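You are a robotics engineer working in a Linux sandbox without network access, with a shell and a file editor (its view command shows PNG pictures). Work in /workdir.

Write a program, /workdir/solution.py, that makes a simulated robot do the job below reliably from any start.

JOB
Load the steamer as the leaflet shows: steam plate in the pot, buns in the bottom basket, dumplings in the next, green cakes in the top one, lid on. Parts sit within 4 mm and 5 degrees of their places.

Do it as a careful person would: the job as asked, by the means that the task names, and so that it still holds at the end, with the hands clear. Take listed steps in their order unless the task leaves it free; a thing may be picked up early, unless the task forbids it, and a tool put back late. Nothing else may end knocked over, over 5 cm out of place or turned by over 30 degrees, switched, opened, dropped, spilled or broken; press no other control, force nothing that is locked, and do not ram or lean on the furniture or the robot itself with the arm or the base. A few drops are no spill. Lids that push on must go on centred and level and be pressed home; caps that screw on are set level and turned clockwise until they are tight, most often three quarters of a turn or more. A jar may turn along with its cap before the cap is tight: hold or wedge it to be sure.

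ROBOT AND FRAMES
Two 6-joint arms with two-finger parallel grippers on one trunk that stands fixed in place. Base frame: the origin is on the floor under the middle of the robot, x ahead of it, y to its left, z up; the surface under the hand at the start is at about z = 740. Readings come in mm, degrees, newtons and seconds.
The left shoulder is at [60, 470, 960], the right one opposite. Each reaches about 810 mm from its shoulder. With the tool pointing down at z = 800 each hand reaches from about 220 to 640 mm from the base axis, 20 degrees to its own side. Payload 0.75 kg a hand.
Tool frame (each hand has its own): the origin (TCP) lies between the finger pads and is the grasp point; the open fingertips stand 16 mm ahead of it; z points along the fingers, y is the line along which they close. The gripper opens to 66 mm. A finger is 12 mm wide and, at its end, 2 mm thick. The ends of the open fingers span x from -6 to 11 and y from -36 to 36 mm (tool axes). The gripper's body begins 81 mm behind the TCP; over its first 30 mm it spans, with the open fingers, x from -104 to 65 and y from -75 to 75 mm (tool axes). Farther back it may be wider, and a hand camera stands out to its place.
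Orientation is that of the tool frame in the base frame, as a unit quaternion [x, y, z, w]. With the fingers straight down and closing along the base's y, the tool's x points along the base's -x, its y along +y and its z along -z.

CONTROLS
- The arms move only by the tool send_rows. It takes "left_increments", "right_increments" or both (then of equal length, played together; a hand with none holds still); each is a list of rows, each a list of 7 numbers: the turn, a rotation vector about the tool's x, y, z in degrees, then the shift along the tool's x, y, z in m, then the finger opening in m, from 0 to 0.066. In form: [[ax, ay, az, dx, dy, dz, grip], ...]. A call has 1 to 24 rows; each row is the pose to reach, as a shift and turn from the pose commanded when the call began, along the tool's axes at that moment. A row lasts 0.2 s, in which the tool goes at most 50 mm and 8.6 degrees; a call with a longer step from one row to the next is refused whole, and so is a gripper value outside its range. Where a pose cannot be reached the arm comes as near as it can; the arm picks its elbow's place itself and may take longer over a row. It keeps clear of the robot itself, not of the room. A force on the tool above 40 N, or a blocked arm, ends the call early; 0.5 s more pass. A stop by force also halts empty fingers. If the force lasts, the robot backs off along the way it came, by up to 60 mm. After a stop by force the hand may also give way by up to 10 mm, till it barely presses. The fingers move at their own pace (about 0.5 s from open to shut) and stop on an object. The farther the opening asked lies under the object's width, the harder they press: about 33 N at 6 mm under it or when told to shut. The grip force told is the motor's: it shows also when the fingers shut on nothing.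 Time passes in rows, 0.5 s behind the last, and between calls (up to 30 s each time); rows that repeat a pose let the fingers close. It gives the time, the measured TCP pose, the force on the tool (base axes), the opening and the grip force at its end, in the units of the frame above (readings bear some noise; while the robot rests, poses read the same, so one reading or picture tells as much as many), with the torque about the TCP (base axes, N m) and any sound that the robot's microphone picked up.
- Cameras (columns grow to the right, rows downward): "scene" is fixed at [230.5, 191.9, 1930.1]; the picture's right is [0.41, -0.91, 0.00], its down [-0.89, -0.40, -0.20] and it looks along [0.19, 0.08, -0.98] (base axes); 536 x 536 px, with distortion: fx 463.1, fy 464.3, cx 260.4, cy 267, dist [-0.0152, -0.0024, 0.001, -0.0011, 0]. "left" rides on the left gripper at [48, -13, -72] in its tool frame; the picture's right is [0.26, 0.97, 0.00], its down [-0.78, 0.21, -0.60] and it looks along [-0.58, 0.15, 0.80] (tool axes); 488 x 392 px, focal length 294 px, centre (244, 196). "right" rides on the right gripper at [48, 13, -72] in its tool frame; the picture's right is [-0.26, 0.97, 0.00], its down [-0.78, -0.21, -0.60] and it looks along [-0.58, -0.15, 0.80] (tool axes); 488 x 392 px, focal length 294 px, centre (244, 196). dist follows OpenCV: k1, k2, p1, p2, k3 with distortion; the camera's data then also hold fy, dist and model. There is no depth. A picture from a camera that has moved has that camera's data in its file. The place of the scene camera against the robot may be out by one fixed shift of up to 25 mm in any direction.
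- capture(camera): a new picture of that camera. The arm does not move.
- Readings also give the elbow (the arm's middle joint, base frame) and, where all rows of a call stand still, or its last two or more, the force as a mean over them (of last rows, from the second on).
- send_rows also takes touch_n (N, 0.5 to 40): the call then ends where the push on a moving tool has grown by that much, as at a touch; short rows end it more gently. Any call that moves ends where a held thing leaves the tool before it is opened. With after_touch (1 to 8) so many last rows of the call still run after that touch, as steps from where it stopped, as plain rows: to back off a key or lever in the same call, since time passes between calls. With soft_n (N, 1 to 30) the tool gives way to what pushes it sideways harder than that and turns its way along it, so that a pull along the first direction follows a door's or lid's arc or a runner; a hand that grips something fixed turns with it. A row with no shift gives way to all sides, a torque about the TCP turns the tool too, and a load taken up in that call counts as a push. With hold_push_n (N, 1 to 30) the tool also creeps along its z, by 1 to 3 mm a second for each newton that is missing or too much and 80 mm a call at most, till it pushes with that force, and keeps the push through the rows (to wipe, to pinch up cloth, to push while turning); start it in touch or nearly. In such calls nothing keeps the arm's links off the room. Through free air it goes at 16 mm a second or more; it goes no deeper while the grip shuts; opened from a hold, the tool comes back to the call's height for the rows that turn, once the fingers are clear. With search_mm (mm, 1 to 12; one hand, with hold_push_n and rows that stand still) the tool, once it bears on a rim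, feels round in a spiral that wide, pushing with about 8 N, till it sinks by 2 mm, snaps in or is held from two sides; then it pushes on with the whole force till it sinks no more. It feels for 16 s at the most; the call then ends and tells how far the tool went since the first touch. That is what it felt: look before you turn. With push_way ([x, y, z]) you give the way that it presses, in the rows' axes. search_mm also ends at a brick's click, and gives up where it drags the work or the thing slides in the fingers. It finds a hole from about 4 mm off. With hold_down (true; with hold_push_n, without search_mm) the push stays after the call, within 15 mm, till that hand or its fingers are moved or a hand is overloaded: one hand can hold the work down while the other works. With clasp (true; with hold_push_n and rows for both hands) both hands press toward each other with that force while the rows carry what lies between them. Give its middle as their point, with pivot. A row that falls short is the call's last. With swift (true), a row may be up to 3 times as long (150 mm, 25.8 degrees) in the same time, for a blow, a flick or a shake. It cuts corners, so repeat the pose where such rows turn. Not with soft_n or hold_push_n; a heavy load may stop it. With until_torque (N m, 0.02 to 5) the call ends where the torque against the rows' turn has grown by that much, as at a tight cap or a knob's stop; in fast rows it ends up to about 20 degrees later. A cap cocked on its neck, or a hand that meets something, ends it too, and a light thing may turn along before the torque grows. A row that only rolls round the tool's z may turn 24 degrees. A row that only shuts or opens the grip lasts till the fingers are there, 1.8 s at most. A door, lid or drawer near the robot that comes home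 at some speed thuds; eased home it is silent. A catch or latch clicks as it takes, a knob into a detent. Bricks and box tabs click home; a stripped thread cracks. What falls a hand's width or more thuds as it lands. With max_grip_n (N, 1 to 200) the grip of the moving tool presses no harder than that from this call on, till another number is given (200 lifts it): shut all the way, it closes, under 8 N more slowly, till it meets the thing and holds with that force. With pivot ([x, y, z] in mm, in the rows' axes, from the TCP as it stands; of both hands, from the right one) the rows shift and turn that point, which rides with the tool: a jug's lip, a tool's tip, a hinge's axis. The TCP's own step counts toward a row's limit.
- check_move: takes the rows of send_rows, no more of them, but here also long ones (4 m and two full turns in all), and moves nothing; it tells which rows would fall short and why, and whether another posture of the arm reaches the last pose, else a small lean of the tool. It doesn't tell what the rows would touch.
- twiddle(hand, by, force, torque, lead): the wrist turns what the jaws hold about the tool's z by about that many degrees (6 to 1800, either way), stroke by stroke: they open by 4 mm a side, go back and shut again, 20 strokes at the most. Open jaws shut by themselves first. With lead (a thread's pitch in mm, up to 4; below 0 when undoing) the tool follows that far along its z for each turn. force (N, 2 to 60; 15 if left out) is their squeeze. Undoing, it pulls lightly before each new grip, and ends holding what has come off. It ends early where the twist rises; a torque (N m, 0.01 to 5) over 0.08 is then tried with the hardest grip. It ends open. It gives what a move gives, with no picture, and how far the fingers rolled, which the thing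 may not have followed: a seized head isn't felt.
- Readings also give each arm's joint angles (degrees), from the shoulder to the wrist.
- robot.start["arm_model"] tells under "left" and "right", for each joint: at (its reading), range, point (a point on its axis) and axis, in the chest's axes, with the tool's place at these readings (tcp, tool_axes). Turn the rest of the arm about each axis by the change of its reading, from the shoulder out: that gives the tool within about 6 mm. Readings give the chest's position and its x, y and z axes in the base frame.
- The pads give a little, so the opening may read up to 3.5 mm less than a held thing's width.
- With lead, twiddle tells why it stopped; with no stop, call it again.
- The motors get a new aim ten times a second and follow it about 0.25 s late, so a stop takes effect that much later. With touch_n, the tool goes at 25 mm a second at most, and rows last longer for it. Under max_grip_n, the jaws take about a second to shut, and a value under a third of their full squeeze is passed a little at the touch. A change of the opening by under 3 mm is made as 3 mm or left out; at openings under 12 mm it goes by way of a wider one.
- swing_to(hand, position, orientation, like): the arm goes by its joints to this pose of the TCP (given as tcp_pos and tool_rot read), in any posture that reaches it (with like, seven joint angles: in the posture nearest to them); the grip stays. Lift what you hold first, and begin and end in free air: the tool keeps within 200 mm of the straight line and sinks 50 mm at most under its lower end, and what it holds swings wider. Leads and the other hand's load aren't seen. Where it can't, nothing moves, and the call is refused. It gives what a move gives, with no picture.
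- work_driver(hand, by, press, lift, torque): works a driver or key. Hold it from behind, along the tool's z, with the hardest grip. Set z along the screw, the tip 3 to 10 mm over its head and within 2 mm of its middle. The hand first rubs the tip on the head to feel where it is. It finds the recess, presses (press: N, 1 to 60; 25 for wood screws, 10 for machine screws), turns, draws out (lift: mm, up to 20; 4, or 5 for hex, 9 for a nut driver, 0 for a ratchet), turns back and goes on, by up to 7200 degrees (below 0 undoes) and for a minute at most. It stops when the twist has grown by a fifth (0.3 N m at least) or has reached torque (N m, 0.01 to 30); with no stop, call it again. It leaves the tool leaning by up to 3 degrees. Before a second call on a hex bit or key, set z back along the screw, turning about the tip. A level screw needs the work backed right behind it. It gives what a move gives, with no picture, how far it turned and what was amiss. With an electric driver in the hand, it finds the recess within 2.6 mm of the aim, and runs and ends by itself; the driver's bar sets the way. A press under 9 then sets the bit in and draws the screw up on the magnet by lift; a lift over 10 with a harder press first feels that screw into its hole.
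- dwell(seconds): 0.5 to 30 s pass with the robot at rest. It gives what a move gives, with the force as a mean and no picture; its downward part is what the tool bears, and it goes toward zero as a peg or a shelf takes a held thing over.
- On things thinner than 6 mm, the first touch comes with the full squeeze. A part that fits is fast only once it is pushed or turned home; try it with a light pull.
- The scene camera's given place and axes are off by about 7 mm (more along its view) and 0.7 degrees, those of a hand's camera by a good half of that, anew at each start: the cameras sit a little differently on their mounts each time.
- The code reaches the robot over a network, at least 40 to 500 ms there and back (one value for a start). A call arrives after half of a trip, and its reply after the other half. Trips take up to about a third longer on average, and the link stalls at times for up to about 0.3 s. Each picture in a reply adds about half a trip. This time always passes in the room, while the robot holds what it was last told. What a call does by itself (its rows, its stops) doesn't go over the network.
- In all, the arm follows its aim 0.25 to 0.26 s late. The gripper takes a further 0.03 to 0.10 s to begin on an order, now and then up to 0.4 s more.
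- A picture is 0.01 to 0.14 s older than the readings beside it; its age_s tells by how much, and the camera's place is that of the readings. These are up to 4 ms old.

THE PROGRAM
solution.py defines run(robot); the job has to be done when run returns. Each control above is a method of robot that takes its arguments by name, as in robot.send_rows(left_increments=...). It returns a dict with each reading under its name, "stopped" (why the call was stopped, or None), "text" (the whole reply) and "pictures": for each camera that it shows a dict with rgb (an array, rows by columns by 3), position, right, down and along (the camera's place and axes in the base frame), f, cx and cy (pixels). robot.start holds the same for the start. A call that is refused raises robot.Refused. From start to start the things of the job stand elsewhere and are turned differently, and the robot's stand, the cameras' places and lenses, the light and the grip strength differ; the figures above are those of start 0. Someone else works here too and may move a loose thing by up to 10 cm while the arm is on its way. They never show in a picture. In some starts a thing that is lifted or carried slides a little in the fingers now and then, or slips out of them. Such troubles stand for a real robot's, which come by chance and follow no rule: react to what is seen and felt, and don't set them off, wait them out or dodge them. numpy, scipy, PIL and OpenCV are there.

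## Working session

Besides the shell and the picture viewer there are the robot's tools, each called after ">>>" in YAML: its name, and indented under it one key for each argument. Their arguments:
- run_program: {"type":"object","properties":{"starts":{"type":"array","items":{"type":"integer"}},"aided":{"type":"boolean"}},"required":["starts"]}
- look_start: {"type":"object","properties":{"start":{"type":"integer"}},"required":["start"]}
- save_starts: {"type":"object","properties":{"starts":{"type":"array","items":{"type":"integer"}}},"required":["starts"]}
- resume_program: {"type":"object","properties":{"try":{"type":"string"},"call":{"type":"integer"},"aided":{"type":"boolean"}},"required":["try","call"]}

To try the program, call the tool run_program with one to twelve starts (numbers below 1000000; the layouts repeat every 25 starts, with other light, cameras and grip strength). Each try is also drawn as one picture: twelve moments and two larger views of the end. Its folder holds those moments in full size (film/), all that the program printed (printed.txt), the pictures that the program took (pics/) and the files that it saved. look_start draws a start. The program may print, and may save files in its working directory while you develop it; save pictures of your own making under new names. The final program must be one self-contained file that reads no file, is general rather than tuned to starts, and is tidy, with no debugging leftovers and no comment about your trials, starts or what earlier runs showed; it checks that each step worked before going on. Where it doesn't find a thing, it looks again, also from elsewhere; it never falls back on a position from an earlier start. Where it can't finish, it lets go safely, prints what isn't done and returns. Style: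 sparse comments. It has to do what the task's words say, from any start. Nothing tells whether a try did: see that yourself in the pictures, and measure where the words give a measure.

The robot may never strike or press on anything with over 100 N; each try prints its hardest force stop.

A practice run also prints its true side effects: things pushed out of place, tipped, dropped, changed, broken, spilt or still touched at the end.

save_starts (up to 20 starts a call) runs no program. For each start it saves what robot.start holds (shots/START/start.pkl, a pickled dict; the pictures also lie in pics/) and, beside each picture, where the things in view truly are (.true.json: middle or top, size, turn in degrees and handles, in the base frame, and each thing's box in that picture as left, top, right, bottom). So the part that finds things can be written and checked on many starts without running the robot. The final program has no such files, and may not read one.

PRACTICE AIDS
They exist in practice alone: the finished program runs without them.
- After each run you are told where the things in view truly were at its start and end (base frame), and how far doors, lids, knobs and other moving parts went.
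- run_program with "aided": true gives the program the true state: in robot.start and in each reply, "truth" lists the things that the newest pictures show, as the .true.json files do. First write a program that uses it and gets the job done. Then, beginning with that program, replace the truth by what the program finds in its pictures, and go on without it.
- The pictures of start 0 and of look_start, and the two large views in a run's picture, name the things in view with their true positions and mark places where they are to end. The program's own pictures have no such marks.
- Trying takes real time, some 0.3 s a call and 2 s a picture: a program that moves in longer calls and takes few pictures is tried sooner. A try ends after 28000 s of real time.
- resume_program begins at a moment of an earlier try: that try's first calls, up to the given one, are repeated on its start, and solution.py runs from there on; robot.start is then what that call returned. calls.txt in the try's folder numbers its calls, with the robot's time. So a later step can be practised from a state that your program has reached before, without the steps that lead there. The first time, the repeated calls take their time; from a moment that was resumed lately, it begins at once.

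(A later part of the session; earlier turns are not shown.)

```bash
cd /workdir && sed -n 420,900p solution.py
```

```text
            met = mass[rows, at]
            weight = met / (met + .15) * .25 / max(blur / 1.5, 1) * (abs(moved) < offsets[-1])
            target = offsets[at] + pull[rows, at] / (met + 1e-6)
            normal = (lever.T * weight[:, None]) @ lever + np.eye(len(prior))
            guesses = np.linalg.solve(normal, ((weight * target) @ lever + prior)[..., None])[..., 0]
    met = np.minimum(met, 1).sum(1)
    best = np.argmax(met - ((guesses - prior) ** 2).sum(1))
    return guesses[best], float(met[best] / len(lever))


def fit(thing, views, others=(), side=4., up=3., tilt=3., modes=None):
    """The pose near the thing's that best explains the views.

    It may differ by about the given spreads, or along modes: rows of a shift and a turn about its middle.
    """
    if modes is None:
        modes = block_diag(np.diag([side, side, up]), upright(thing.axis)[:, :2].T * tilt)
    now, total, dice = thing.copy(), np.zeros(len(modes)), np.random.default_rng(0)
    for share in (1, .25, .05):
        lever, offsets, strength = evidence(now, views, others, modes, share)
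        if len(lever) < 12:
            break
        guesses = np.vstack([0 * total, dice.normal(size=(int(40 * share), len(modes))) * share])
        step, now.match = climb(lever, offsets, strength, guesses, -total)
        total = total + step
        now.axis, now.points = turn(total @ modes[:, 3:]) @ thing.axis, len(lever)
        now.pos = thing.middle + total @ modes[:, :3] - now.axis * now.shape.height / 2
    return now


def worth(thing):
    return thing.points * (thing.match - .45)


def fit_tumbled(thing, views, others):
    """As fit, for a thing that may lean, and for food that may lie on its side or upside down."""
    best = fit(thing, views, others, side=5, up=5, tilt=10 if thing.kind in FOOD else 2)
    if best.match > .72 or best.points < 30:
        return best
    axes = np.vstack([circle(8), unit(circle(5) + UP), UP, -UP]) if thing.kind in FOOD else unit(circle(6) + 5 * UP)
    guesses = [Thing(thing.kind, best.middle - axis * thing.shape.height / 2, axis) for axis in axes]
    spreads = (3, 3, 16) if thing.kind in FOOD else (7, 7, 5)
    return max([best] + [fit(guess, views, others, *spreads) for guess in guesses], key=worth)


# ---------------------------------------------------------------- finding things

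CELL = 3.
GRID = np.mgrid[150:900:CELL, -600:930:CELL, 0:1][..., 0].transpose(1, 2, 0)


def overhead(views, z, layer):
    """The mean over the views of a layer laid on the level z, and how many views see each cell."""
    total, count, points = 0., 0., GRID + UP * z
    for view in views:
        px, ray = view.project(points), view.pos - points
        weight = sample(view.free, px) * ramp(norm(ray), 750, 550) * ramp(unit(ray)[..., 2], .3, .5)
        total, count = total + weight * layer(view, px), count + weight
    return total / (count + .05), count


def colour_map(views, name, z):
    return overhead(views, z, lambda view, px: sample(view.colour(name), px))


def grain(view, px):
    """Direction of edges as a doubled angle, so that both polarities agree."""
    dx, dy = np.gradient(np.sqrt(sample(view.image, px, cv2.BORDER_REPLICATE)), axis=(0, 1))
    doubled = ((dx + 1j * dy) ** 2).sum(-1)
    return doubled / (abs(doubled) + .03 ** 2)


def band(field, inner, outer, order=0):
    k = (np.mgrid[-45:46, -45:46] * CELL * [[[1]], [[1j]]]).sum(0)
    inside = (abs(k) >= inner) & (abs(k) <= outer)
    return fftconvolve(field, inside * np.exp(-1j * order * np.angle(k)) / inside.sum(), 'same').real


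def candidates(kind, views, level):
    shape = SHAPES[kind]
    r = shape.radius
    if kind in FOOD:
        like, count = colour_map(views, kind, level + shape.height / 2)
        score, least = (band(like, 0, .7 * r) - band(like, 1.5 * r, 2 * r)) * (count > .5), .25
    else:
        r, z, _ = shape.edges[0]
        score, least = band(overhead(views, level + z, grain)[0], r - 4, r + 4, 2), .07
        score *= ramp(band(colour_map(views, 'bamboo', level + z)[0], 0, 60), *((.2, .4) if kind in ('basket', 'lid') else (.5, .3)))
    peaks = (score == maximum_filter(score, int(1.4 * r / CELL))) & (score > least)
    return [(s, Thing(kind, pos + UP * level)) for s, pos in zip(score[peaks], GRID[peaks])]


def facing(thing, views, most=5):
    """The nearest views that show the thing."""
    shown = [v for v in views if sample(v.free, v.project(thing.put(thing.shape.skin))).mean() > .3]
    return sorted(shown, key=lambda v: norm(v.pos - thing.middle))[:most]


def clash(a, b):
    if (a.kind in FOOD) != (b.kind in FOOD):
        piece, part = (a, b) if a.kind in FOOD else (b, a)
        return part.distances(piece.middle).min() < 4
    level = abs(a.middle[2] - b.middle[2]) < (a.shape.height + b.shape.height) / 2 - 12
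    return level and norm((a.middle - b.middle)[:2]) < .8 * (a.shape.radius + b.shape.radius)


def is_new(thing, views, others):
    """False if a known thing is in its place, or lies in its line of sight in every view."""
    twins = np.reshape([other.middle for other in others if other.kind == thing.kind], (-1, 3))
    return (not any(clash(thing, other) for other in others)
            and any((norm(np.cross(unit(thing.middle - v.pos), twins - v.pos)) > .7 * thing.shape.radius).all()
                    for v in facing(thing, views)))


def detect(kind, views, others, levels=(TABLE,), most=1):
    """New things of this kind that stand on about these levels, best first."""
    rise = BOARD / 2 if kind in FOOD else 0
    guesses, found, kept = [], [], []
    for _, guess in sorted(sum([candidates(kind, views, z + rise) for z in levels], []), key=lambda c: -c[0]):
        if len(guesses) < most + 5 and is_new(guess, views, guesses + others):
            guesses.append(guess)
    for guess in guesses:
        if sum(t.match > .72 for t in kept) >= most:
            break
        found.append(fit_tumbled(guess, facing(guess, views), others))
        kept = []
        for thing in sorted(found, key=lambda t: -t.match * t.points ** .15):
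            if thing.points > 30 and thing.match > .56 and is_new(thing, views, kept + others):
                kept.append(thing)
    return kept[:most]


def visible(view, points, things):
    flat = points.reshape(-1, 3)
    return ((sample(view.free, view.project(flat)) > .9) & ~hidden(flat, view.pos, things)).reshape(points.shape[:-1])


def wrong_way_up(thing, views, others):
    """A bun's outline fits either way up, but only its top has pleats."""
    if thing.kind != 'bun':
        return False
    view = max(views, key=lambda v: abs(unit(v.pos - thing.middle) @ thing.axis))
    top = (view.pos - thing.middle) @ thing.axis > 0
    rings = np.array([thing.put(circle(96) * r + UP * z * top) for r, z in ((9, 31.5), (12, 30), (15, 28.5))])
    light = np.log(sample(view.image, view.project(rings)).mean(-1) + .02)
    pleats = norm(abs(np.fft.rfft(light))[:, 9:16]).mean() / 48
    return visible(view, rings, others).all() and top != (pleats > .02)


def slat_direction(basket, views):
    floor = np.mgrid[-60:61:2., -60:61:2., 0:1].reshape(3, -1).T
    floor = floor[norm(floor) < 62]
    waves = np.exp(2j * np.pi / SLAT_PITCH * floor @ circle(720)[180:540].T)
    points, power = basket.put(floor + UP * FLOOR), np.zeros(360)
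    for view in views:
        seen = visible(view, points, [basket])
        if seen.any():
            light = np.sqrt(sample(view.image, view.project(points[seen])).mean(1))
            power += abs((light - light.mean()) @ waves[seen]) ** 2
    return np.argmax(power) / 2


def handle_direction(pot, views):
    points = pot.put(np.array([circle(720) * r + UP * z for r, z in ((91, 68), (95, 68), (99, 67))]))
    seen = np.array([visible(view, points, [pot]) for view in views])
    dark = np.array([sample(view.colour('black'), view.project(points)) for view in views])
    ring = ((dark - .4) * seen).sum((0, 1)).reshape(2, 360).sum(0)
    return np.argmax(sum(np.roll(ring, k) * ramp(abs(k), 34, 14) for k in range(-34, 35))) / 2


def red_wall(view, pot):
    """Where the middle of the pot's red wall shows, or None."""
    red = (view.colour('red') * view.free > .5).astype(np.uint8)
    stats, centres = (a[1:] for a in cv2.connectedComponentsWithStats(red)[2:])
    rays = np.c_[(centres - CENTRE) / FOCAL, np.ones(len(centres))] @ view.axes.T
    spots = view.pos + rays * (pot.pos[2] + 40 - view.pos[2]) / rays[:, 2:]
    areas = stats[:, cv2.CC_STAT_AREA] * (norm(spots - pot.middle) < 240)
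    return spots[np.argmax(areas)] if (areas > 150).any() else None


# ---------------------------------------------------------------- one arm

# Friction holds a joint within a band about its sagged command. Degrees, and degrees per m of lever.
SAG = np.array([[0, -.26, .2, 0, .05, 0], [0, 3.6, .15, 6.4, 4.3, 0]])
BAND = np.array([[.15, .13, .31, .11, .14, .18], [0, 2., .24, 1.3, 1.3, 0]])


class Arm:
    def __init__(self, robot, hand):
        self.robot, self.hand = robot, hand
        self.other = self.load = self.grasp = self.taken_at = None
        self.cal, self.shift, self.bias = np.zeros(12), np.zeros(3), np.zeros(6)
        self.grey = np.full(3, 115.)
        self.note(robot.start)
        self.aim, self.opening = self.q, OPEN

    def note(self, reply):
        q = np.radians(np.array(reply[self.hand + '_joint angles'])[[0, 1, 3, 4, 5, 6]])
        q[[0, 3, 5]] *= -SIDE[self.hand]
        fine = inverse(self.hand, np.array(reply[self.hand + '_tcp_pos']), forward(self.hand, q)[1])
        self.q = fine if np.abs(fine - q).max() < .005 else q
        self.width = reply[self.hand + '_gripper_width']

    def pose(self, q=None):
        """Where the tool really is at these joint readings."""
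        pos, rot = forward(self.hand, (self.q if q is None else q) + np.radians(self.cal[:6]))
        return pos + self.shift, rot

    def joints(self, pos, rot):
        return inverse(self.hand, pos - self.shift, rot) - np.radians(self.cal[:6])

    def carried(self, load):
        """Where a thing is that is given in the tool's frame."""
        pos, rot = self.pose()
        return Thing(load.kind, pos + rot @ load.pos, rot @ load.axis)

    def mount(self):
        return CAM_POS[self.hand] + self.cal[6:9], turn(self.cal[9:]) @ CAM_ROT[self.hand]

    def camera(self, q):
        (pos, rot), (at, axes) = self.pose(q), self.mount()
        return pos + rot @ at, rot @ axes

    def unhidden(self, width):
        """Mask of the pixels that the fingers leave free."""
        mask = np.ones(SIZE[::-1], np.uint8)
        for finger in fingers(FINGER_HULL, width):
            cv2.fillConvexPoly(mask, cv2.convexHull(project(finger, *self.mount()).round().astype(np.int32)), 0)
        return cv2.erode(mask, np.ones((7, 7)), borderValue=0)

    def look(self):
        return View(self, self.robot.capture(camera=self.hand)['pictures'][self.hand])

    def swing(self, q):
        pos, rot = forward(self.hand, q)
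        self.command(q, self.robot.swing_to, hand=self.hand, position=pos.tolist(),
                     orientation=Rot.from_matrix(rot).as_quat().tolist())

    def command(self, aim, control, **arguments):
        try:
            reply = control(**arguments)
        except self.robot.Refused as refusal:
            raise Trouble(refusal)
        self.aim = aim
        for arm in (self, self.other):
            arm.note(reply)
            if reply['stopped']:
                arm.aim, arm.bias = arm.q, np.zeros(6)
        if self.load and (self.width < 5 or 'left the tool' in (reply['stopped'] or '')):
            raise Slip('the %s slipped out of the fingers' % self.load.kind)
        if reply['stopped']:
            raise Trouble('the %s arm was %s' % (self.hand, reply['stopped'].split(';')[0]))
        if 'out of reach' in reply['text']:
            self.bias = np.zeros(6)
            self.aim = self.q - self.play(self.q)[0]
            raise Trouble('the %s arm fell short' % self.hand)

    def play(self, q):
        """How far the joints sag at this posture, and half the width of their friction band."""
        _, wrist, rot = links(self.hand, q + np.vstack([np.zeros(6), np.eye(6)]) / 1000)
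        height = wrist[:, 2] + rot[:, 2, 2] * HAND / 2
        lever = height[0] - height[1:]
        return np.radians(SAG[0] + SAG[1] * lever) + self.bias, np.radians(BAND[0] + BAND[1] * abs(lever))

    def strides(self, path, mm, degrees):
        pos, rot = forward(self.hand, path)
        angle = Rot.from_matrix(np.swapaxes(rot[:-1], 1, 2) @ rot[1:]).magnitude()
        angle = np.degrees(np.maximum(angle, np.abs(np.diff(path, axis=0)).max(1)))
        return np.maximum(norm(np.diff(pos, axis=0)) / mm, angle / degrees) + 1e-6

    def follow(self, path, pace=30., touching=False):
        """Runs along joint waypoints, leading by the friction band, and ends with the command in its middle."""
        path = np.vstack([self.q, path])
        along = np.r_[0, np.cumsum(self.strides(path, pace, 3 + pace / 10))]
        n = int(np.ceil(along[-1])) + 1
        speed = np.minimum(1, np.minimum(np.arange(1, n + 1) / 2.5, np.arange(n, 0, -1) / 3.5))
        at = np.cumsum(speed) / speed.sum() * along[-1]
        steps, aims = np.transpose([np.interp(at, along, joint) for joint in path.T]), []
        for q, earlier in zip(steps, np.vstack([path[[0] * 4], steps])):
            sag, band = self.play(q)
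            aims.append(q - sag + np.clip(4 * (q - earlier), -band, band))
        self.send(aims + aims[-1:] * 3 + [path[-1] - sag])
        if not touching:
            self.bias += np.clip(.3 * (self.q - path[-1]), -.003, .003)

    def line(self, pos, rot, pace=12.):
        """Moves the tool straight to this pose."""
        here, now = self.pose()
        share = np.linspace(0, 1, 9)[1:, None]
        swing = Rot.from_matrix(rot @ now.T).as_rotvec(degrees=True)
        path = self.joints(here + share * (pos - here), turn(share * swing) @ now)
        if not in_range(path[-1], np.radians(5)):
            raise Trouble('a pose is out of reach')
        self.follow(path, pace)

    def raised(self, q, height):
        """These joints with the tool lifted by the shoulder alone."""
        return q - np.eye(6)[1] * height / norm((forward(self.hand, q)[0] - shoulder(self.hand))[:2])

    def settle(self, q, within, point=np.zeros(3)):
        """Corrects till a point that rides with the tool is that close to where these joints put it."""
        goal, axes = self.pose(q)
        for _ in range(5):
            pos, rot = self.pose()
            if norm((pos - goal + (rot - axes) @ point) * [1, 1, .3]) < within:
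                break
            self.follow([q], 12.)

    def lower(self, height):
        self.follow([self.raised(self.q, -height)], 4., touching=True)

    def set_fingers(self, opening, **options):
        self.opening = opening
        for _ in range(4):
            before = self.width
            self.send([self.aim] * 3, **options)
            if abs(self.width - before) < .5 or abs(self.width - opening) < 1:
                break

    def send(self, aims, **options):
        aims = np.vstack([self.aim, aims])
        parts = np.ceil(self.strides(aims, 46., 8.)).astype(int)
        aims = np.vstack([np.linspace(a, b, n + 1)[1:] for a, b, n in zip(aims, aims[1:], parts)])
        for batch in np.array_split(aims, int(np.ceil(len(aims) / 24))):
            (start, axes), (pos, rot) = forward(self.hand, self.aim), forward(self.hand, batch)
            rows = np.c_[Rot.from_matrix(axes.T @ rot).as_rotvec(degrees=True),
                         (pos - start) @ axes / 1000, np.full(len(batch), self.opening / 1000)]
            self.command(batch[-1], self.robot.send_rows, **{self.hand + '_increments': rows.tolist()}, **options)


# ---------------------------------------------------------------- the room and what fits in it

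def finger_points():
    back = np.r_[0:53:6.5, 60, 70, 82]
    middle, half = 3 - .05 * back, np.minimum(6 + .33 * back, 31)
    inner, outer = .1 * back, np.minimum(2 + .42 * back, 27)
    return np.vstack([np.c_[middle + k * half, y, 16.5 - back]
                      for k, y in ((-1, inner), (1, inner), (-1, outer), (0, outer), (1, outer))])


FINGER_POINTS = finger_points()
HAND_BALLS = np.array([(x, y, -91, 15) for x in (-16, 8) for y in range(-63, 64, 21)]
                      + [(47, -13, -84, 13), (47, 13, -84, 13), (53, 0, -95, 14), (30, 0, -98, 16)]
                      + [(x, 0, -116, 25) for x in (-91, -65, -40)] + [(0, 0, z, 33) for z in (-125, -160, -200)], float)
# Front and top of the robot's stand, with the distance that the arms keep from it.
PLATFORM = 178., 852.


def body(arm, q, width, load=None):
    """Centres and radii of balls that cover the hand, its load and the forearm."""
    elbow, wrist, rot = links(arm.hand, q + np.radians(arm.cal[:6]))
    points = np.vstack(fingers(FINGER_POINTS, width) + ([] if load is None else [load.put(load.shape.skin)]))
    balls = np.vstack([np.c_[points, np.zeros(len(points))], HAND_BALLS])
    hand = wrist[:, None] + (balls[:, :3] + UP * HAND) @ np.swapaxes(rot, 1, 2)
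    fore = wrist[:, None] + (elbow - wrist)[:, None] * np.linspace(.15, 1, 6)[:, None]
    return np.concatenate([hand, fore], 1) + arm.shift, np.r_[balls[:, 3], [42] * 6]


class Room:
    def __init__(self):
        self.things = []
        self.board = self.leaflet = self.extent = None

    def but(self, *things):
        return [t for t in self.things if t not in things]

    def off_board(self, points):
        if self.board is None:
            return np.full(points.shape[:-1], 999.)
        centre, axes, half = self.board
        return box(*np.moveaxis(abs((points[..., :2] - centre) @ axes) - half, -1, 0))

    def off_leaflet(self, points):
        if self.leaflet is None:
            return np.full(points.shape[:-1], 999.)
        normal, offset, middle = self.leaflet
        return box(points @ normal - offset, np.maximum(abs(points[..., 1] - middle) - 250, points[..., 2] - TABLE - 300))

    def level(self, points):
        return TABLE + BOARD * (self.off_board(points) < 0)

    def exposure(self, points):
        """Nearness to the table's front edge, along which the board lies."""
        front = PLATFORM[0] if self.board is None else self.board[0][0] - self.board[2].min()
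        return np.exp((front - points[..., 0]) / 35)

    def gaps(self, points, radii, things):
        """For each set of balls, its distance to each obstacle."""
        x, z = points[..., 0], points[..., 2]
        gaps = [z - self.level(points) + np.where(radii > 0, -10, 4),
                box(x - PLATFORM[0], z - PLATFORM[1]), self.off_leaflet(points) - 8]
        gaps = list((np.array(gaps) - radii).min(2))
        for thing in things:
            close = norm(points - thing.middle) - radii < np.hypot(thing.shape.radius, thing.shape.height / 2) + 45
            if close.any():
                near = np.full((len(thing.shape.solids),) + close.shape, 45.)
                near[:, close] = thing.distances(points[close]) - np.broadcast_to(radii, close.shape)[close]
                gaps.extend(near.min(2))
                if thing.kind == 'pot':
                    gaps.append((box(norm((points - thing.pos)[..., :2]) - 102, abs(z - thing.pos[2] - 70) - 5) - radii).min(1) + 2)
        return np.array(gaps)

    def rate(self, arm, pos, rot, ways, width, things, margin=0., load=None):
        """Cost of tool poses, each with the straight ways into it: infinite where out of reach."""
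        shape, ways = pos.shape[:-1], [np.broadcast_to(w, pos.shape).reshape(-1, 3) for w in ways]
        pos, rot = pos.reshape(-1, 3), rot.reshape(-1, 3, 3)
        q = np.array([arm.joints(pos + way, rot) for way in [0] + ways])
        ok, cost = in_range(q).all(0), np.full(len(pos), np.inf)
        if ok.any():
            q = q[:, ok]
            swept = [q[0]] + [q[0] + (end - q[0]) * k for end in q[1:] for k in (.4, 1)]
            gaps = self.gaps(*body(arm, np.vstack(swept), width, load), things)
            gaps = gaps.reshape(len(gaps), len(swept), -1).min(1) - margin
            d = np.degrees(q)
            cost[ok] = (10 * np.exp(-np.maximum(gaps, -30) / 3).sum(0)
                        + (1.5 * ramp(d[..., 2], 45, 29) + 3 * ramp(d[..., 4], 35, 12)
                           + (d[..., 3] / 80) ** 2 + (d[..., 5] / 130) ** 2).max(0))
        return cost.reshape(shape)

    def route(self, arm, goal, things):
        """Joint waypoints to the goal that keep the hand and its load clear."""
        def stations(q):
            pos, rot = arm.pose(q)
            inward = unit((shoulder(arm.hand) - pos) * [1, 1, 0])
            ways = [0 * UP] + [turn(UP * angle) @ inward * back for back in (50, 110, 180) for angle in (0, 50, -50)]
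            near = arm.joints(np.array([pos + UP * up + way for up in (0, 40, 80, 130, 190, 260) for way in ways]), rot)[1:]
            return np.vstack([q, near[in_range(near)]])

        def length(a, b):
            return np.hypot(norm(arm.pose(a)[0] - arm.pose(b)[0]), 80 * norm(a - b))

        def clearance(path):
            return self.gaps(*body(arm, path, max(arm.width, arm.opening), arm.load), things).min(0)

        @functools.lru_cache(None)
        def shortfall(a, b):
            path = np.linspace(nodes[a], nodes[b], int(length(nodes[a], nodes[b]) / 15) + 2)
            wanted = np.minimum(ends[0] + .25 * length(path, arm.q), ends[1] + .25 * length(path, goal))
            return max((np.minimum(wanted - 3, 24) - clearance(path)).max(), 0) if len(path) > 2 else 0.

        ends = clearance(np.array([arm.q, goal]))
        outs, ins = stations(arm.q), stations(goal)
        nodes, best = np.vstack([outs, ins]), (np.inf, np.inf, None)
        total = length(outs, arm.q)[:, None] + length(outs[:, None], ins) + length(ins, goal)
        for i, j in zip(*np.unravel_index(np.argsort(total, axis=None), total.shape)):
            lack, legs = 0., [(0, i), (len(outs) + j, len(outs)), (i, len(outs) + j)]
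            for leg in legs:
                if total[i, j] + 60 * lack < best[0]:
                    lack = max(lack, shortfall(*leg))
            if total[i, j] + 60 * lack < best[0]:
                best = total[i, j] + 60 * lack, lack, (legs[0], legs[2], legs[1])
        if best[1] > 15:
            raise Trouble('no clear way for the %s arm' % arm.hand)
        return np.vstack([np.linspace(nodes[a], nodes[b], 9)[1:] for a, b in best[2]])


def find_board(views):
    like, count = colour_map(views, 'blue', TABLE + BOARD)
    blue = cv2.morphologyEx(((like > .5) & (count > .5)).astype(np.uint8), cv2.MORPH_OPEN, np.ones((5, 5)))
    if blue.sum() < 1000:
        return None
    centre, size, angle = cv2.minAreaRect(GRID[blue > 0][:, :2].astype(np.float32))
    return np.array(centre), about(2, np.radians(angle))[:2, :2], np.array(size) / 2 + CELL / 2


def find_leaflet(points, pot):
    rel = points - pot.pos
    points = points[(rel[:, 2] > 40) & (rel[:, 0] > 110) & (rel[:, 0] < 420) & (abs(rel[:, 1]) < 320)]
    if len(points) < 12:
        return None
    middle = np.median(points, axis=0)
    rel = points - middle
    a, b, c = least_squares(lambda v: np.r_[rel[:, 0] - rel[:, 1:] @ v[:2] - v[2], 20 * v[:2]], [0, .5, 0],
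                            loss='cauchy', f_scale=4).x
    normal = unit(np.array([-1, a, b]))
    return normal, normal @ (middle + [c, 0, 0]), np.mean(np.percentile(points[:, 1], [5, 95]))


# ---------------------------------------------------------------- grasps

PINCH = np.array([3., 0., 9.])
```

```bash
cd /workdir && sed -n 900,1340p solution.py
```

```text
PINCH = np.array([3., 0., 9.])
# Radius and height of the spot that is pinched, its width, the force.
GRIPS = {'plate': (0, 13.5, 17, 25), 'lid': (0, 35, 25, 30), 'basket': (76.5, 29, 12, 40),
         'bun': (0, 13, 49, 4), 'dumpling': (0, 16, 35, 4), 'cake': (0, 13, 38, 4)}
YAWS = np.arange(0, 360, 10.)
APPROACH, LIFT = 45., 50.


def tumbled(thing):
    return thing.kind in FOOD and thing.tilt > 40


def grasps(thing):
    """Tool poses in the thing's own frame, and a cost for each."""
    radius, height = GRIPS[thing.kind][:2]
    lean, side = np.arange(-12, 55, 6.), 0
    if radius:
        lean, side = np.array(list(itertools.product(np.arange(-18, 19, 6.), (1, -1)))).T
    cost = (lean / (8 if radius else 28)) ** 2
    if tumbled(thing):
        lean = np.arange(-174, 181, 6.)
        lean = lean[abs(abs(lean) - thing.tilt) < 58]
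        height, cost = min(height, thing.shape.height - height), 0 * lean
    rot = tool(0, lean)
    return np.outer(side, [0, radius, 0]) + UP * height - rot @ PINCH, rot, cost


def tipped(shape, pos, rot, tip):
    """These tool poses once the thing is tipped about the fingers' line, so that they stand steeper."""
    if not tip:
        return pos, rot
    lean = np.degrees(np.arctan2(-rot[:, 2, 0], -rot[:, 2, 2]))
    spin = turn(rot[..., 1] * np.where(lean > 6, tip, -tip)[:, None])
    return np.einsum('gij,gj->gi', spin, pos) - np.outer((spin[:, 2] @ shape.dome.T).min(1), UP), spin @ rot


def around(thing, pos, rot, yaws):
    """Tool poses for each of these grasps, turned about the thing's axis by each yaw."""
    spin = upright(thing.axis) @ about(2, np.radians(yaws))
    return thing.pos + np.einsum('yij,gj->gyi', spin, pos), spin @ rot[:, None]


def heading(rot):
    return np.degrees(np.arctan2(-rot[..., 0, 1], rot[..., 1, 1]))


def between(a, b):
    return np.degrees(Rot.from_matrix(np.swapaxes(a, -1, -2) @ b).magnitude())


# ---------------------------------------------------------------- the job

# Tool poses that sweep each arm's side of the table: x, y, z, yaw, lean, roll.
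SURVEY = {
    'left': [(330, 700, 1010, 0, -12, 0), (400, 680, 1000, -30, -8, -15), (330, 600, 1020, -20, 10, 12),
             (430, 560, 1000, -55, 0, -20), (300, 480, 1020, 15, -15, -15), (380, 450, 1030, -25, 22, 10),
             (230, 400, 1020, -25, -18, 10), (420, 360, 1010, 0, 20, -18), (400, 280, 1000, 30, 0, -22),
             (330, 260, 1000, -20, 0, 22), (450, 220, 1010, -70, 0, 18), (300, 230, 1000, -60, -10, -15),
             (230, 130, 1000, -15, -20, 12), (370, 90, 1000, 15, 20, 0), (340, 40, 990, 45, 0, -20),
             (290, 50, 980, -50, -5, 20)],
    'right': [(250, -480, 1010, 20, -15, -10), (400, -480, 1010, 35, 0, -20), (520, -430, 1000, 45, 10, 15),
              (360, -450, 1000, 70, 0, 18), (480, -340, 1010, 50, 22, -10), (520, -260, 1000, 95, -5, -15),
              (400, -280, 1010, 10, 0, 20), (240, -280, 1010, 20, -18, -12), (330, -220, 1000, 60, 0, 20),
              (480, -160, 1010, 25, 25, -10), (400, -140, 1000, 60, 10, -22), (230, -100, 1000, 15, -20, -12),
              (370, -70, 1000, -5, 15, 12), (350, -50, 1010, 40, 22, -15), (300, -20, 1000, 15, 5, 22),
              (330, -100, 990, 80, -5, 10)]}
# From its resting pose the right camera watches the pot.
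REST = {'left': (290, 560, 1060, 0, 0), 'right': (400, -470, 1020, 90, 20)}
COUNT = {'pot': 1, 'lid': 1, 'basket': 3, 'plate': 1, **FOOD}
# Where the leaflet puts things: height on the part below, and the foods' radius and first angle from the far handle.
SEAT = {('plate', 'pot'): 74., ('basket', 'pot'): 90., ('basket', 'basket'): 45., ('lid', 'basket'): 45.}
RINGS = {'bun': (41., 45.), 'dumpling': (44., 36.), 'cake': (44., 36.)}
# The tilt from which food falls back on its foot.
RIGHTS_ITSELF = {'bun': 66., 'dumpling': 28., 'cake': 50.}
# The share of its outline that has to show for a thing to count as there. A bun's is often lost in shade.
PRESENT = {'bun': .38, 'dumpling': .35, 'cake': .42, 'plate': .6, 'basket': .62, 'lid': .6}
EASY, BEARABLE = 22., 45.
TRIES = 9
# A pot farther than this from the left shoulder is slid nearer, by at most so much.
FAR, SLIDE = 580., 44.


class Place:
    """Where a thing is to be let go: on a part of the steamer, or freely on the table."""

    def __init__(self, kind, offset, base=None, tip=0., hover=0.):
        self.kind, self.offset, self.base, self.tip, self.hover = kind, np.array(offset, float), base, tip, hover
        self.yaw, self.nudge, self.lean, self.misses = None, np.zeros(3), 0., 0

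    def thing(self):
        return Thing(self.kind, self.base.put(self.offset) if self.base else self.offset)

    def poses(self, pos, rot, yaws):
        """Tool poses for these grasps and yaws. Food may lean towards the left arm on the edge of its foot."""
        goal = self.thing()
        edge = unit((shoulder('left') - goal.pos) * [1, 1, 0]) * .8 * goal.shape.radius
        spin = turn(unit(np.cross(UP, edge)) * self.lean)
        goal = Thing(self.kind, goal.pos + edge - spin @ edge + UP * self.hover, spin @ UP)
        return around(goal, *tipped(goal.shape, pos, rot, self.tip), yaws)

    def missed(self, thing):
        """Leads the next attempt against this one's error."""
        self.misses += 1
        off = (thing.pos - self.thing().pos) * [1, 1, 0]
        if norm(off) < 6:
            self.nudge = .6 * self.nudge - .4 * off


def presence(thing):
    return PRESENT[thing.kind] - .12 * tumbled(thing)


def half_turn(angle):
    return (angle + 90) % 180 - 90


def apart(a, b):
    return norm((a.pos - b.pos)[:2])


class Job:
    def __init__(self, robot):
        self.robot, self.room = robot, Room()
        self.left, self.right = self.arms = Arm(robot, 'left'), Arm(robot, 'right')
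        self.left.other, self.right.other = self.right, self.left
        self.active, self.stack, self.pot_known, self.may_slide = None, [], False, True
        self.wall, self.blocked_spots = np.array([-14., -58., 40.]), []
        self.dice = np.random.default_rng(1)
        self.to_do = ['steam plate', 'bottom basket', 'buns', 'middle basket', 'dumplings', 'top basket', 'cakes', 'lid']

    # ------------------------------------------------------------ moving about

    def rest(self, arm):
        return arm.joints(np.array(REST[arm.hand][:3]), tool(*REST[arm.hand][3:]))

    def travel(self, arm, q):
        if self.active not in (None, arm):
            self.travel(self.active, self.rest(self.active))
        self.active = arm
        if not arm.load:
            arm.opening = OPEN
        arm.follow(self.room.route(arm, q, self.room.things))

    def view(self, arm, thing, aim=None, like=None, used=(), towards=None):
        """A picture with the thing at about `aim` in the tool's frame, and the tool turned about as given.

        It is taken away from the places used before, or from about the direction given.
        """
        yaw, lean, far = np.mgrid[0:360:15., -15:61:15., 1:3.1:.5].reshape(3, -1)
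        rot, radius = tool(yaw, lean), thing.shape.radius
        pos = thing.middle - np.einsum('nij,nj->ni', rot, np.outer(far, aim or (5 - .5 * radius, 0, 70 + radius)))
        cost = self.room.rate(arm, pos, rot, [], OPEN, self.room.things, margin=10)
        cost += 5 * (far - 1) + (lean / 40) ** 2 + between(rot, arm.pose()[1] if like is None else like) / 40
        eye = pos + rot @ arm.mount()[0]
        for other in used:
            cost += 6 * ramp(unit(eye - thing.middle) @ unit(other - thing.middle), np.cos(.5), 1)
        if towards is not None:
            cost += 30 * norm(unit(eye - thing.middle) - towards)
        order, skin = np.argsort(cost)[:25], thing.put(thing.shape.skin[::3] * [.9, .9, 1] + UP * 2)
        best = min(order, key=lambda i: cost[i] + 12 * hidden(skin, eye[i], self.room.but(thing)).mean())
        if cost[best] > 120:
            raise Trouble('the %s cannot be looked at' % thing.kind)
        self.travel(arm, arm.joints(pos[best], rot[best]))
        return arm.look()

    def views(self, arm, thing, count):
        views = []
        for _ in range(count):
            views.append(self.view(arm, thing, used=[v.pos for v in views]))
        return views

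    def nearer_arm(self, thing):
        return self.left if thing.pos[1] > 0 or (self.active is self.left and thing.pos[1] > -80) else self.right

    # ------------------------------------------------------------ mapping

    def sweep(self, arm, jitter=0.):
        views = []
        for station in SURVEY[arm.hand]:
            station = station + self.dice.uniform(-1, 1, 6) * jitter * [25, 25, 10, 10, 5, 5]
            q = arm.joints(station[:3], tool(*station[3:]))
            if in_range(q) and self.room.gaps(*body(arm, q[None], OPEN), self.room.things).min() > 25:
                self.travel(arm, q)
                views.append(arm.look())
        return views

    def spot_all(self, views):
        found = []
        for kind, count in COUNT.items():
            found += detect(kind, views, found, most=count)
        return found

    def align(self, arm, found, known):
        """Levels the arm's frame on the table and lays it over what the other arm has seen."""
        flat = [t for t in found if t.tilt < 6 and abs(self.room.off_board(t.pos)) > 15]
        pairs = [(t.pos, k.pos) for t in found for k in known if t.kind == k.kind and norm(t.pos - k.pos) < 35]
        pairs, feet = np.reshape(pairs, (-1, 2, 3)), np.reshape([t.pos for t in flat], (-1, 3))

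        def moved(points, v):
            rel = points - shoulder(arm.hand)
            pitched = rel + np.radians(v[1]) * np.cross(unit(np.cross(UP, rel)), rel)
            return shoulder(arm.hand) + pitched @ turn(UP * v[0]).T + v[2:]

        def errors(v):
            return np.r_[moved(feet, v)[:, 2] - self.room.level(feet),
                         (moved(pairs[:, 0], v) - pairs[:, 1])[:, :2].ravel() / 2, v / [1, .4, 8, 8, 6]]

        v = least_squares(errors, np.zeros(5), loss='soft_l1').x
        arm.cal[:2] += v[:2]
        arm.shift = arm.shift + v[2:]

    def survey(self):
        for arm in self.arms[::-1]:
            arm.swing(self.rest(arm))
        views, features = {}, []
        for arm in self.arms:
            views[arm] = []
            for jitter in (0., 1., 1.):
                views[arm] += self.sweep(arm, jitter)
                points, doubt = calibrate(arm, views[arm])
                if doubt < .45:
                    break
            else:
                raise Trouble('the %s camera could not be calibrated' % arm.hand)
            features.append(points)
            arm.grey = table_grey(views[arm])
            for view in views[arm]:
                view.update()
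            self.room.board = find_board(views[arm])
            self.align(arm, self.spot_all(views[arm]), self.room.things)
            for view in views[arm]:
                view.update()
            self.merge(arm, self.spot_all(views[arm]), views[arm])
        views = views[self.left] + views[self.right]
        self.room.board = find_board(views)
        for kind, count in COUNT.items():
            if len(self.loose(kind)) > count:
                ranked = sorted(self.loose(kind), key=lambda t: -fit(t, facing(t, views), self.room.but(t)).match)
                self.room.things = self.room.but(*ranked[count:])
        self.stack = self.stock('pot', 1)[:1]
        if not self.stack:
            raise Trouble('the pot cannot be found')
        self.room.leaflet = find_leaflet(np.vstack(features), self.stack[0])
        self.room.things = self.real(self.room.things)
        self.room.extent = cv2.convexHull(np.float32([t.pos[:2] for t in self.room.things]))
        for kind, count in COUNT.items():
            self.stock(kind, count - (kind == 'pot'))

    def real(self, things):
        """These things without the leaflet's drawings of them."""
        return [t for t in things if t in self.stack or self.room.off_leaflet(t.middle) > 10]

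    def merge(self, arm, found, views):
        for thing in self.real(found):
            twins = [t for t in self.room.things if clash(t, thing)]
            if not twins:
                self.room.things.append(thing)
                if thing.kind == 'basket':
                    thing.yaw = slat_direction(thing, facing(thing, views))
            elif twins[0].kind == thing.kind in ('plate', *FOOD) and thing.pos[1] * SIDE[arm.hand] > 0:
                twins[0].become(thing)

    def levels(self, kind):
        """The heights at which a thing of this kind can have come to lie."""
        top = [t for t in self.stack if t.kind != 'plate' or kind in FOOD][-1:]
        if kind in FOOD:
            return [z + k for z in [TABLE] + [t.pos[2] + FLOOR - BOARD / 2 for t in top] for k in (0, 20)]
        return [TABLE + 4, TABLE + 22] + [t.pos[2] + SEAT.get((kind, t.kind), 0) + 4 for t in top]

    def loose(self, kind):
        return [t for t in self.room.but(*self.stack) if t.kind == kind]

    def stock(self, kind, count):
        """The loose things of this kind, after a look all over the table if there are too few."""
        for arm in self.arms:
            missing = count - len(self.loose(kind))
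            if missing > 0:
                views = self.sweep(arm, 1.)
                if self.stack and arm is self.left:
                    views += self.views(arm, self.stack[-1], 2)
                self.merge(arm, detect(kind, views, self.room.things, self.levels(kind), missing), views)
        return self.loose(kind)

    def lying_on(self, part):
        return [t for t in self.room.things if t.kind in FOOD and t.middle[2] > part.pos[2]
                and norm((t.middle - part.pos)[:2]) < part.shape.radius - 8]

    def refit(self, thing, views, least, **spreads):
        """Updates the thing from the views. False if it is not there, None if they do not show its place."""
        seen = fit(thing, views, self.room.but(thing), **spreads)
        if seen.points < 20:
            return None
        if seen.match > least:
            thing.become(seen)
        return seen.match > least

    def examine(self, thing):
        """Measures the thing from close by, however it lies. False if it is not there."""
        views, others = self.views(self.nearer_arm(thing), thing, 3), self.room.but(thing)
        seen = fit_tumbled(thing, views, others)
        if wrong_way_up(seen, views, others):
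            seen = fit(Thing(seen.kind, seen.pos + 24 * seen.axis, -seen.axis), views, others, tilt=8)
        if seen.match < presence(seen) + .06 * (thing.kind in FOOD):
            return False
        thing.become(seen)
        if thing.kind == 'basket':
            thing.yaw = slat_direction(thing, views)
        return True

    def search(self, thing):
        """Looks around for a thing that is no longer where it was, and then all over the table."""
        arm, others, views, used = self.nearer_arm(thing), self.room.but(thing), [], []
        centre = Thing('lid', thing.pos)
        for _ in range(5):
            views.append(self.view(arm, centre, (-40, 0, 180), used=used))
            used.append(views[-1].pos)
            found = self.real(detect(thing.kind, views, others, self.levels(thing.kind))) if len(views) > 1 else []
            if found:
                thing.become(found[0])
                if self.examine(thing):
                    return
                views = []
        self.room.things.remove(thing)
        self.stock(thing.kind, len(self.loose(thing.kind)) + 1)
        raise Trouble('a %s had gone from its place' % thing.kind)

    def confirm(self, thing):
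        if not self.examine(thing):
            self.search(thing)

    # ------------------------------------------------------------ planning

    def pick_costs(self, arm, thing, things, roomy=(18, 8)):
        pos, rot = around(thing, *grasps(thing)[:2], YAWS)
        ways, width = [-rot[..., 2] * APPROACH, UP * LIFT], GRIPS[thing.kind][2]
        return np.array([self.room.rate(arm, pos, rot, ways, min(width + k, OPEN), things + [thing]) for k in roomy])

    def put_costs(self, arm, place, things, pos, rot, yaws=YAWS):
        return self.room.rate(arm, *place.poses(pos, rot, yaws), [UP * LIFT], GRIPS[place.kind][2] + 6, things)

    def choose_release(self, piece, place):
        """Sets how far the food leans and hovers as it is let go, so that the fingers clear the basket's rim."""
        (pos, rot, cost), totals = grasps(place.thing()), {}
        for place.lean, place.hover in itertools.product((0., 4., 8., 12., 16.), (0., 4.)):
            best = (self.put_costs(self.left, place, self.room.but(piece), pos, rot).min(1) + cost).min()
            totals[place.lean, place.hover] = best + place.lean / 2 + 1.3 * place.hover
        place.lean, place.hover = min(totals, key=totals.get)

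    def plan(self, arm, thing, place):
        """Cost, tool pose and opening of the best grasp that also serves at the place."""
        others, (pos, rot, cost) = self.room.but(thing), grasps(thing)
        pick = self.pick_costs(arm, thing, others) + cost[:, None]
        for failed in thing.failed_grasps:
            pick += 10 * ramp(between(around(thing, pos, rot, YAWS)[1].reshape(-1, 3, 3), failed), 35, 15).reshape(len(pos), -1)
        put = self.put_costs(arm, place, others, pos, rot, YAWS + (0 if place.yaw is None else place.yaw - thing.yaw))
        any_way = put.min(1, keepdims=True)
        if place.yaw is not None:
            any_way = np.minimum(any_way + 20, np.minimum(put, np.roll(put, len(YAWS) // 2, 1)))
        total = pick + any_way
        k, g, y = np.unravel_index(np.argmin(total), total.shape)
        pos, rot = around(thing, pos[g:g + 1], rot[g:g + 1], YAWS[y:y + 1])
        return total[k, g, y], pos[0, 0], rot[0, 0], min(GRIPS[thing.kind][2] + (18, 8)[k], OPEN)

    def level_spots(self, radius):
        spots = GRID[::4, ::4].reshape(-1, 3)
        edge = self.room.off_board(spots)
        on_table = np.array([cv2.pointPolygonTest(self.room.extent, tuple(s[:2]), True) > 0 for s in spots])
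        spots = spots[(edge < -28) | (on_table & (edge > radius + 8))]
        for blocked in self.blocked_spots:
            spots = spots[norm((spots - blocked)[:, :2]) > 40]
        return spots + np.outer(self.room.level(spots), UP)

    def best_relay(self, thing, place, things, tip, hover):
        """Cost, arm, place and food in the way for bringing the thing to where the left arm can take it on."""
        pos, rot, cost = grasps(Thing(thing.kind, thing.pos))
        final = self.put_costs(self.left, place, things, pos, rot).min(1) + cost
        pos, rot, cost = grasps(thing)
        spots = self.level_spots(thing.shape.radius)
        gaps = np.array([norm((spots - t.pos)[:, :2]) - t.shape.radius - 14 * (t.kind == 'pot')
                         for t in things]) - thing.shape.radius
        movable = [thing.kind not in FOOD and t.kind in FOOD and t in self.room.things for t in things]
        cleared = (gaps < 10) & np.array(movable)[:, None]
        room = np.where(cleared, 99, gaps).min(0)
        crowding = np.where(room > 8, 8 * np.exp(-abs(room) / (60 if tumbled(thing) else 12)), np.inf)
        crowding += 6 * cleared.sum(0) + norm(spots - thing.pos) / 80 + 10 * (thing.kind in FOOD) * self.room.exposure(spots)
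        best = np.inf, None, None, []
        for arm in self.arms:
            pick, tried = self.pick_costs(arm, thing, things).min((0, 2)) + cost, []
            far = np.array([norm((spots - shoulder(hand))[:, :2]) for hand in ('left', arm.hand)])
            for i in np.argsort(crowding + (np.maximum(far - 560, 0) ** 2).sum(0) / 2500):
                if len(tried) < 10 and pick.min() + crowding[i] < best[0] and all(norm(spots[i] - s) > 25 for s in tried):
                    tried.append(spots[i])
                    there = Place(thing.kind, spots[i], None, tip, hover)
                    rest = list(itertools.compress(things, ~cleared[:, i]))
                    total = ((pick + self.put_costs(arm, there, rest, pos, rot).min(1)).min() + crowding[i]
                             + (self.pick_costs(self.left, Thing(thing.kind, spots[i]), rest, (18,)).min((0, 2)) + final).min())
                    if total < best[0]:
                        best = total, arm, there, list(itertools.compress(things, cleared[:, i]))
        return best

    # ------------------------------------------------------------ handling

    def approach(self, arm, thing, place):
        """Brings the open fingers before the thing and measures it. Returns the tool pose and opening that grasp it."""
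        cost, pos, rot, opening = self.plan(arm, thing, place)
        views = [self.view(arm, thing, like=rot, used=[pos - rot[..., 2] * APPROACH + rot @ arm.mount()[0]])]
        tilt, least = 8. if thing.kind in ('dumpling', 'cake') and not tumbled(thing) else 2., presence(thing)
        for attempt in range(5):
            before = thing.middle
            if not (self.refit(thing, views, least, side=4. if attempt else 7., up=3. if attempt else 2., tilt=tilt)
                    and fit(thing, views[-1:], self.room.but(thing), side=2., up=2., tilt=2.).match > least):
                thing.failed_grasps.append(rot)
                self.search(thing)
                raise Trouble('the %s had been moved' % thing.kind)
            if thing.kind == 'basket':
                thing.yaw = slat_direction(thing, views)
            if attempt < 2:
                self.check_neighbours(thing, views[-1])
            pos = pos + thing.middle - before
            if attempt and norm(pos - arm.pose()[0] - rot[..., 2] * APPROACH) < 9:
                return pos, rot, opening
            cost, pos, rot, opening = self.plan(arm, thing, place)
            if cost > 4 * BEARABLE:
                raise Trouble('the %s cannot be grasped there' % thing.kind)
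            self.travel(arm, arm.joints(pos - rot[..., 2] * APPROACH, rot))
            views[1:] = [arm.look()]
        raise Trouble('the %s does not keep still' % thing.kind)

    def check_neighbours(self, thing, view):
        for other in self.room.but(thing, *self.stack):
            if apart(other, thing) < 130 + thing.shape.radius:
                if self.refit(other, [view], presence(other) - .1, side=3., up=1., tilt=1.) is False:
                    self.confirm(other)

    def take(self, arm, thing, place):
        pos, rot, opening = self.approach(arm, thing, place)
        radius, _, width, force = GRIPS[thing.kind]
        thing.failed_grasps.append(rot)
        arm.set_fingers(opening)
        arm.line(pos, rot)
        for _ in range(3):
```

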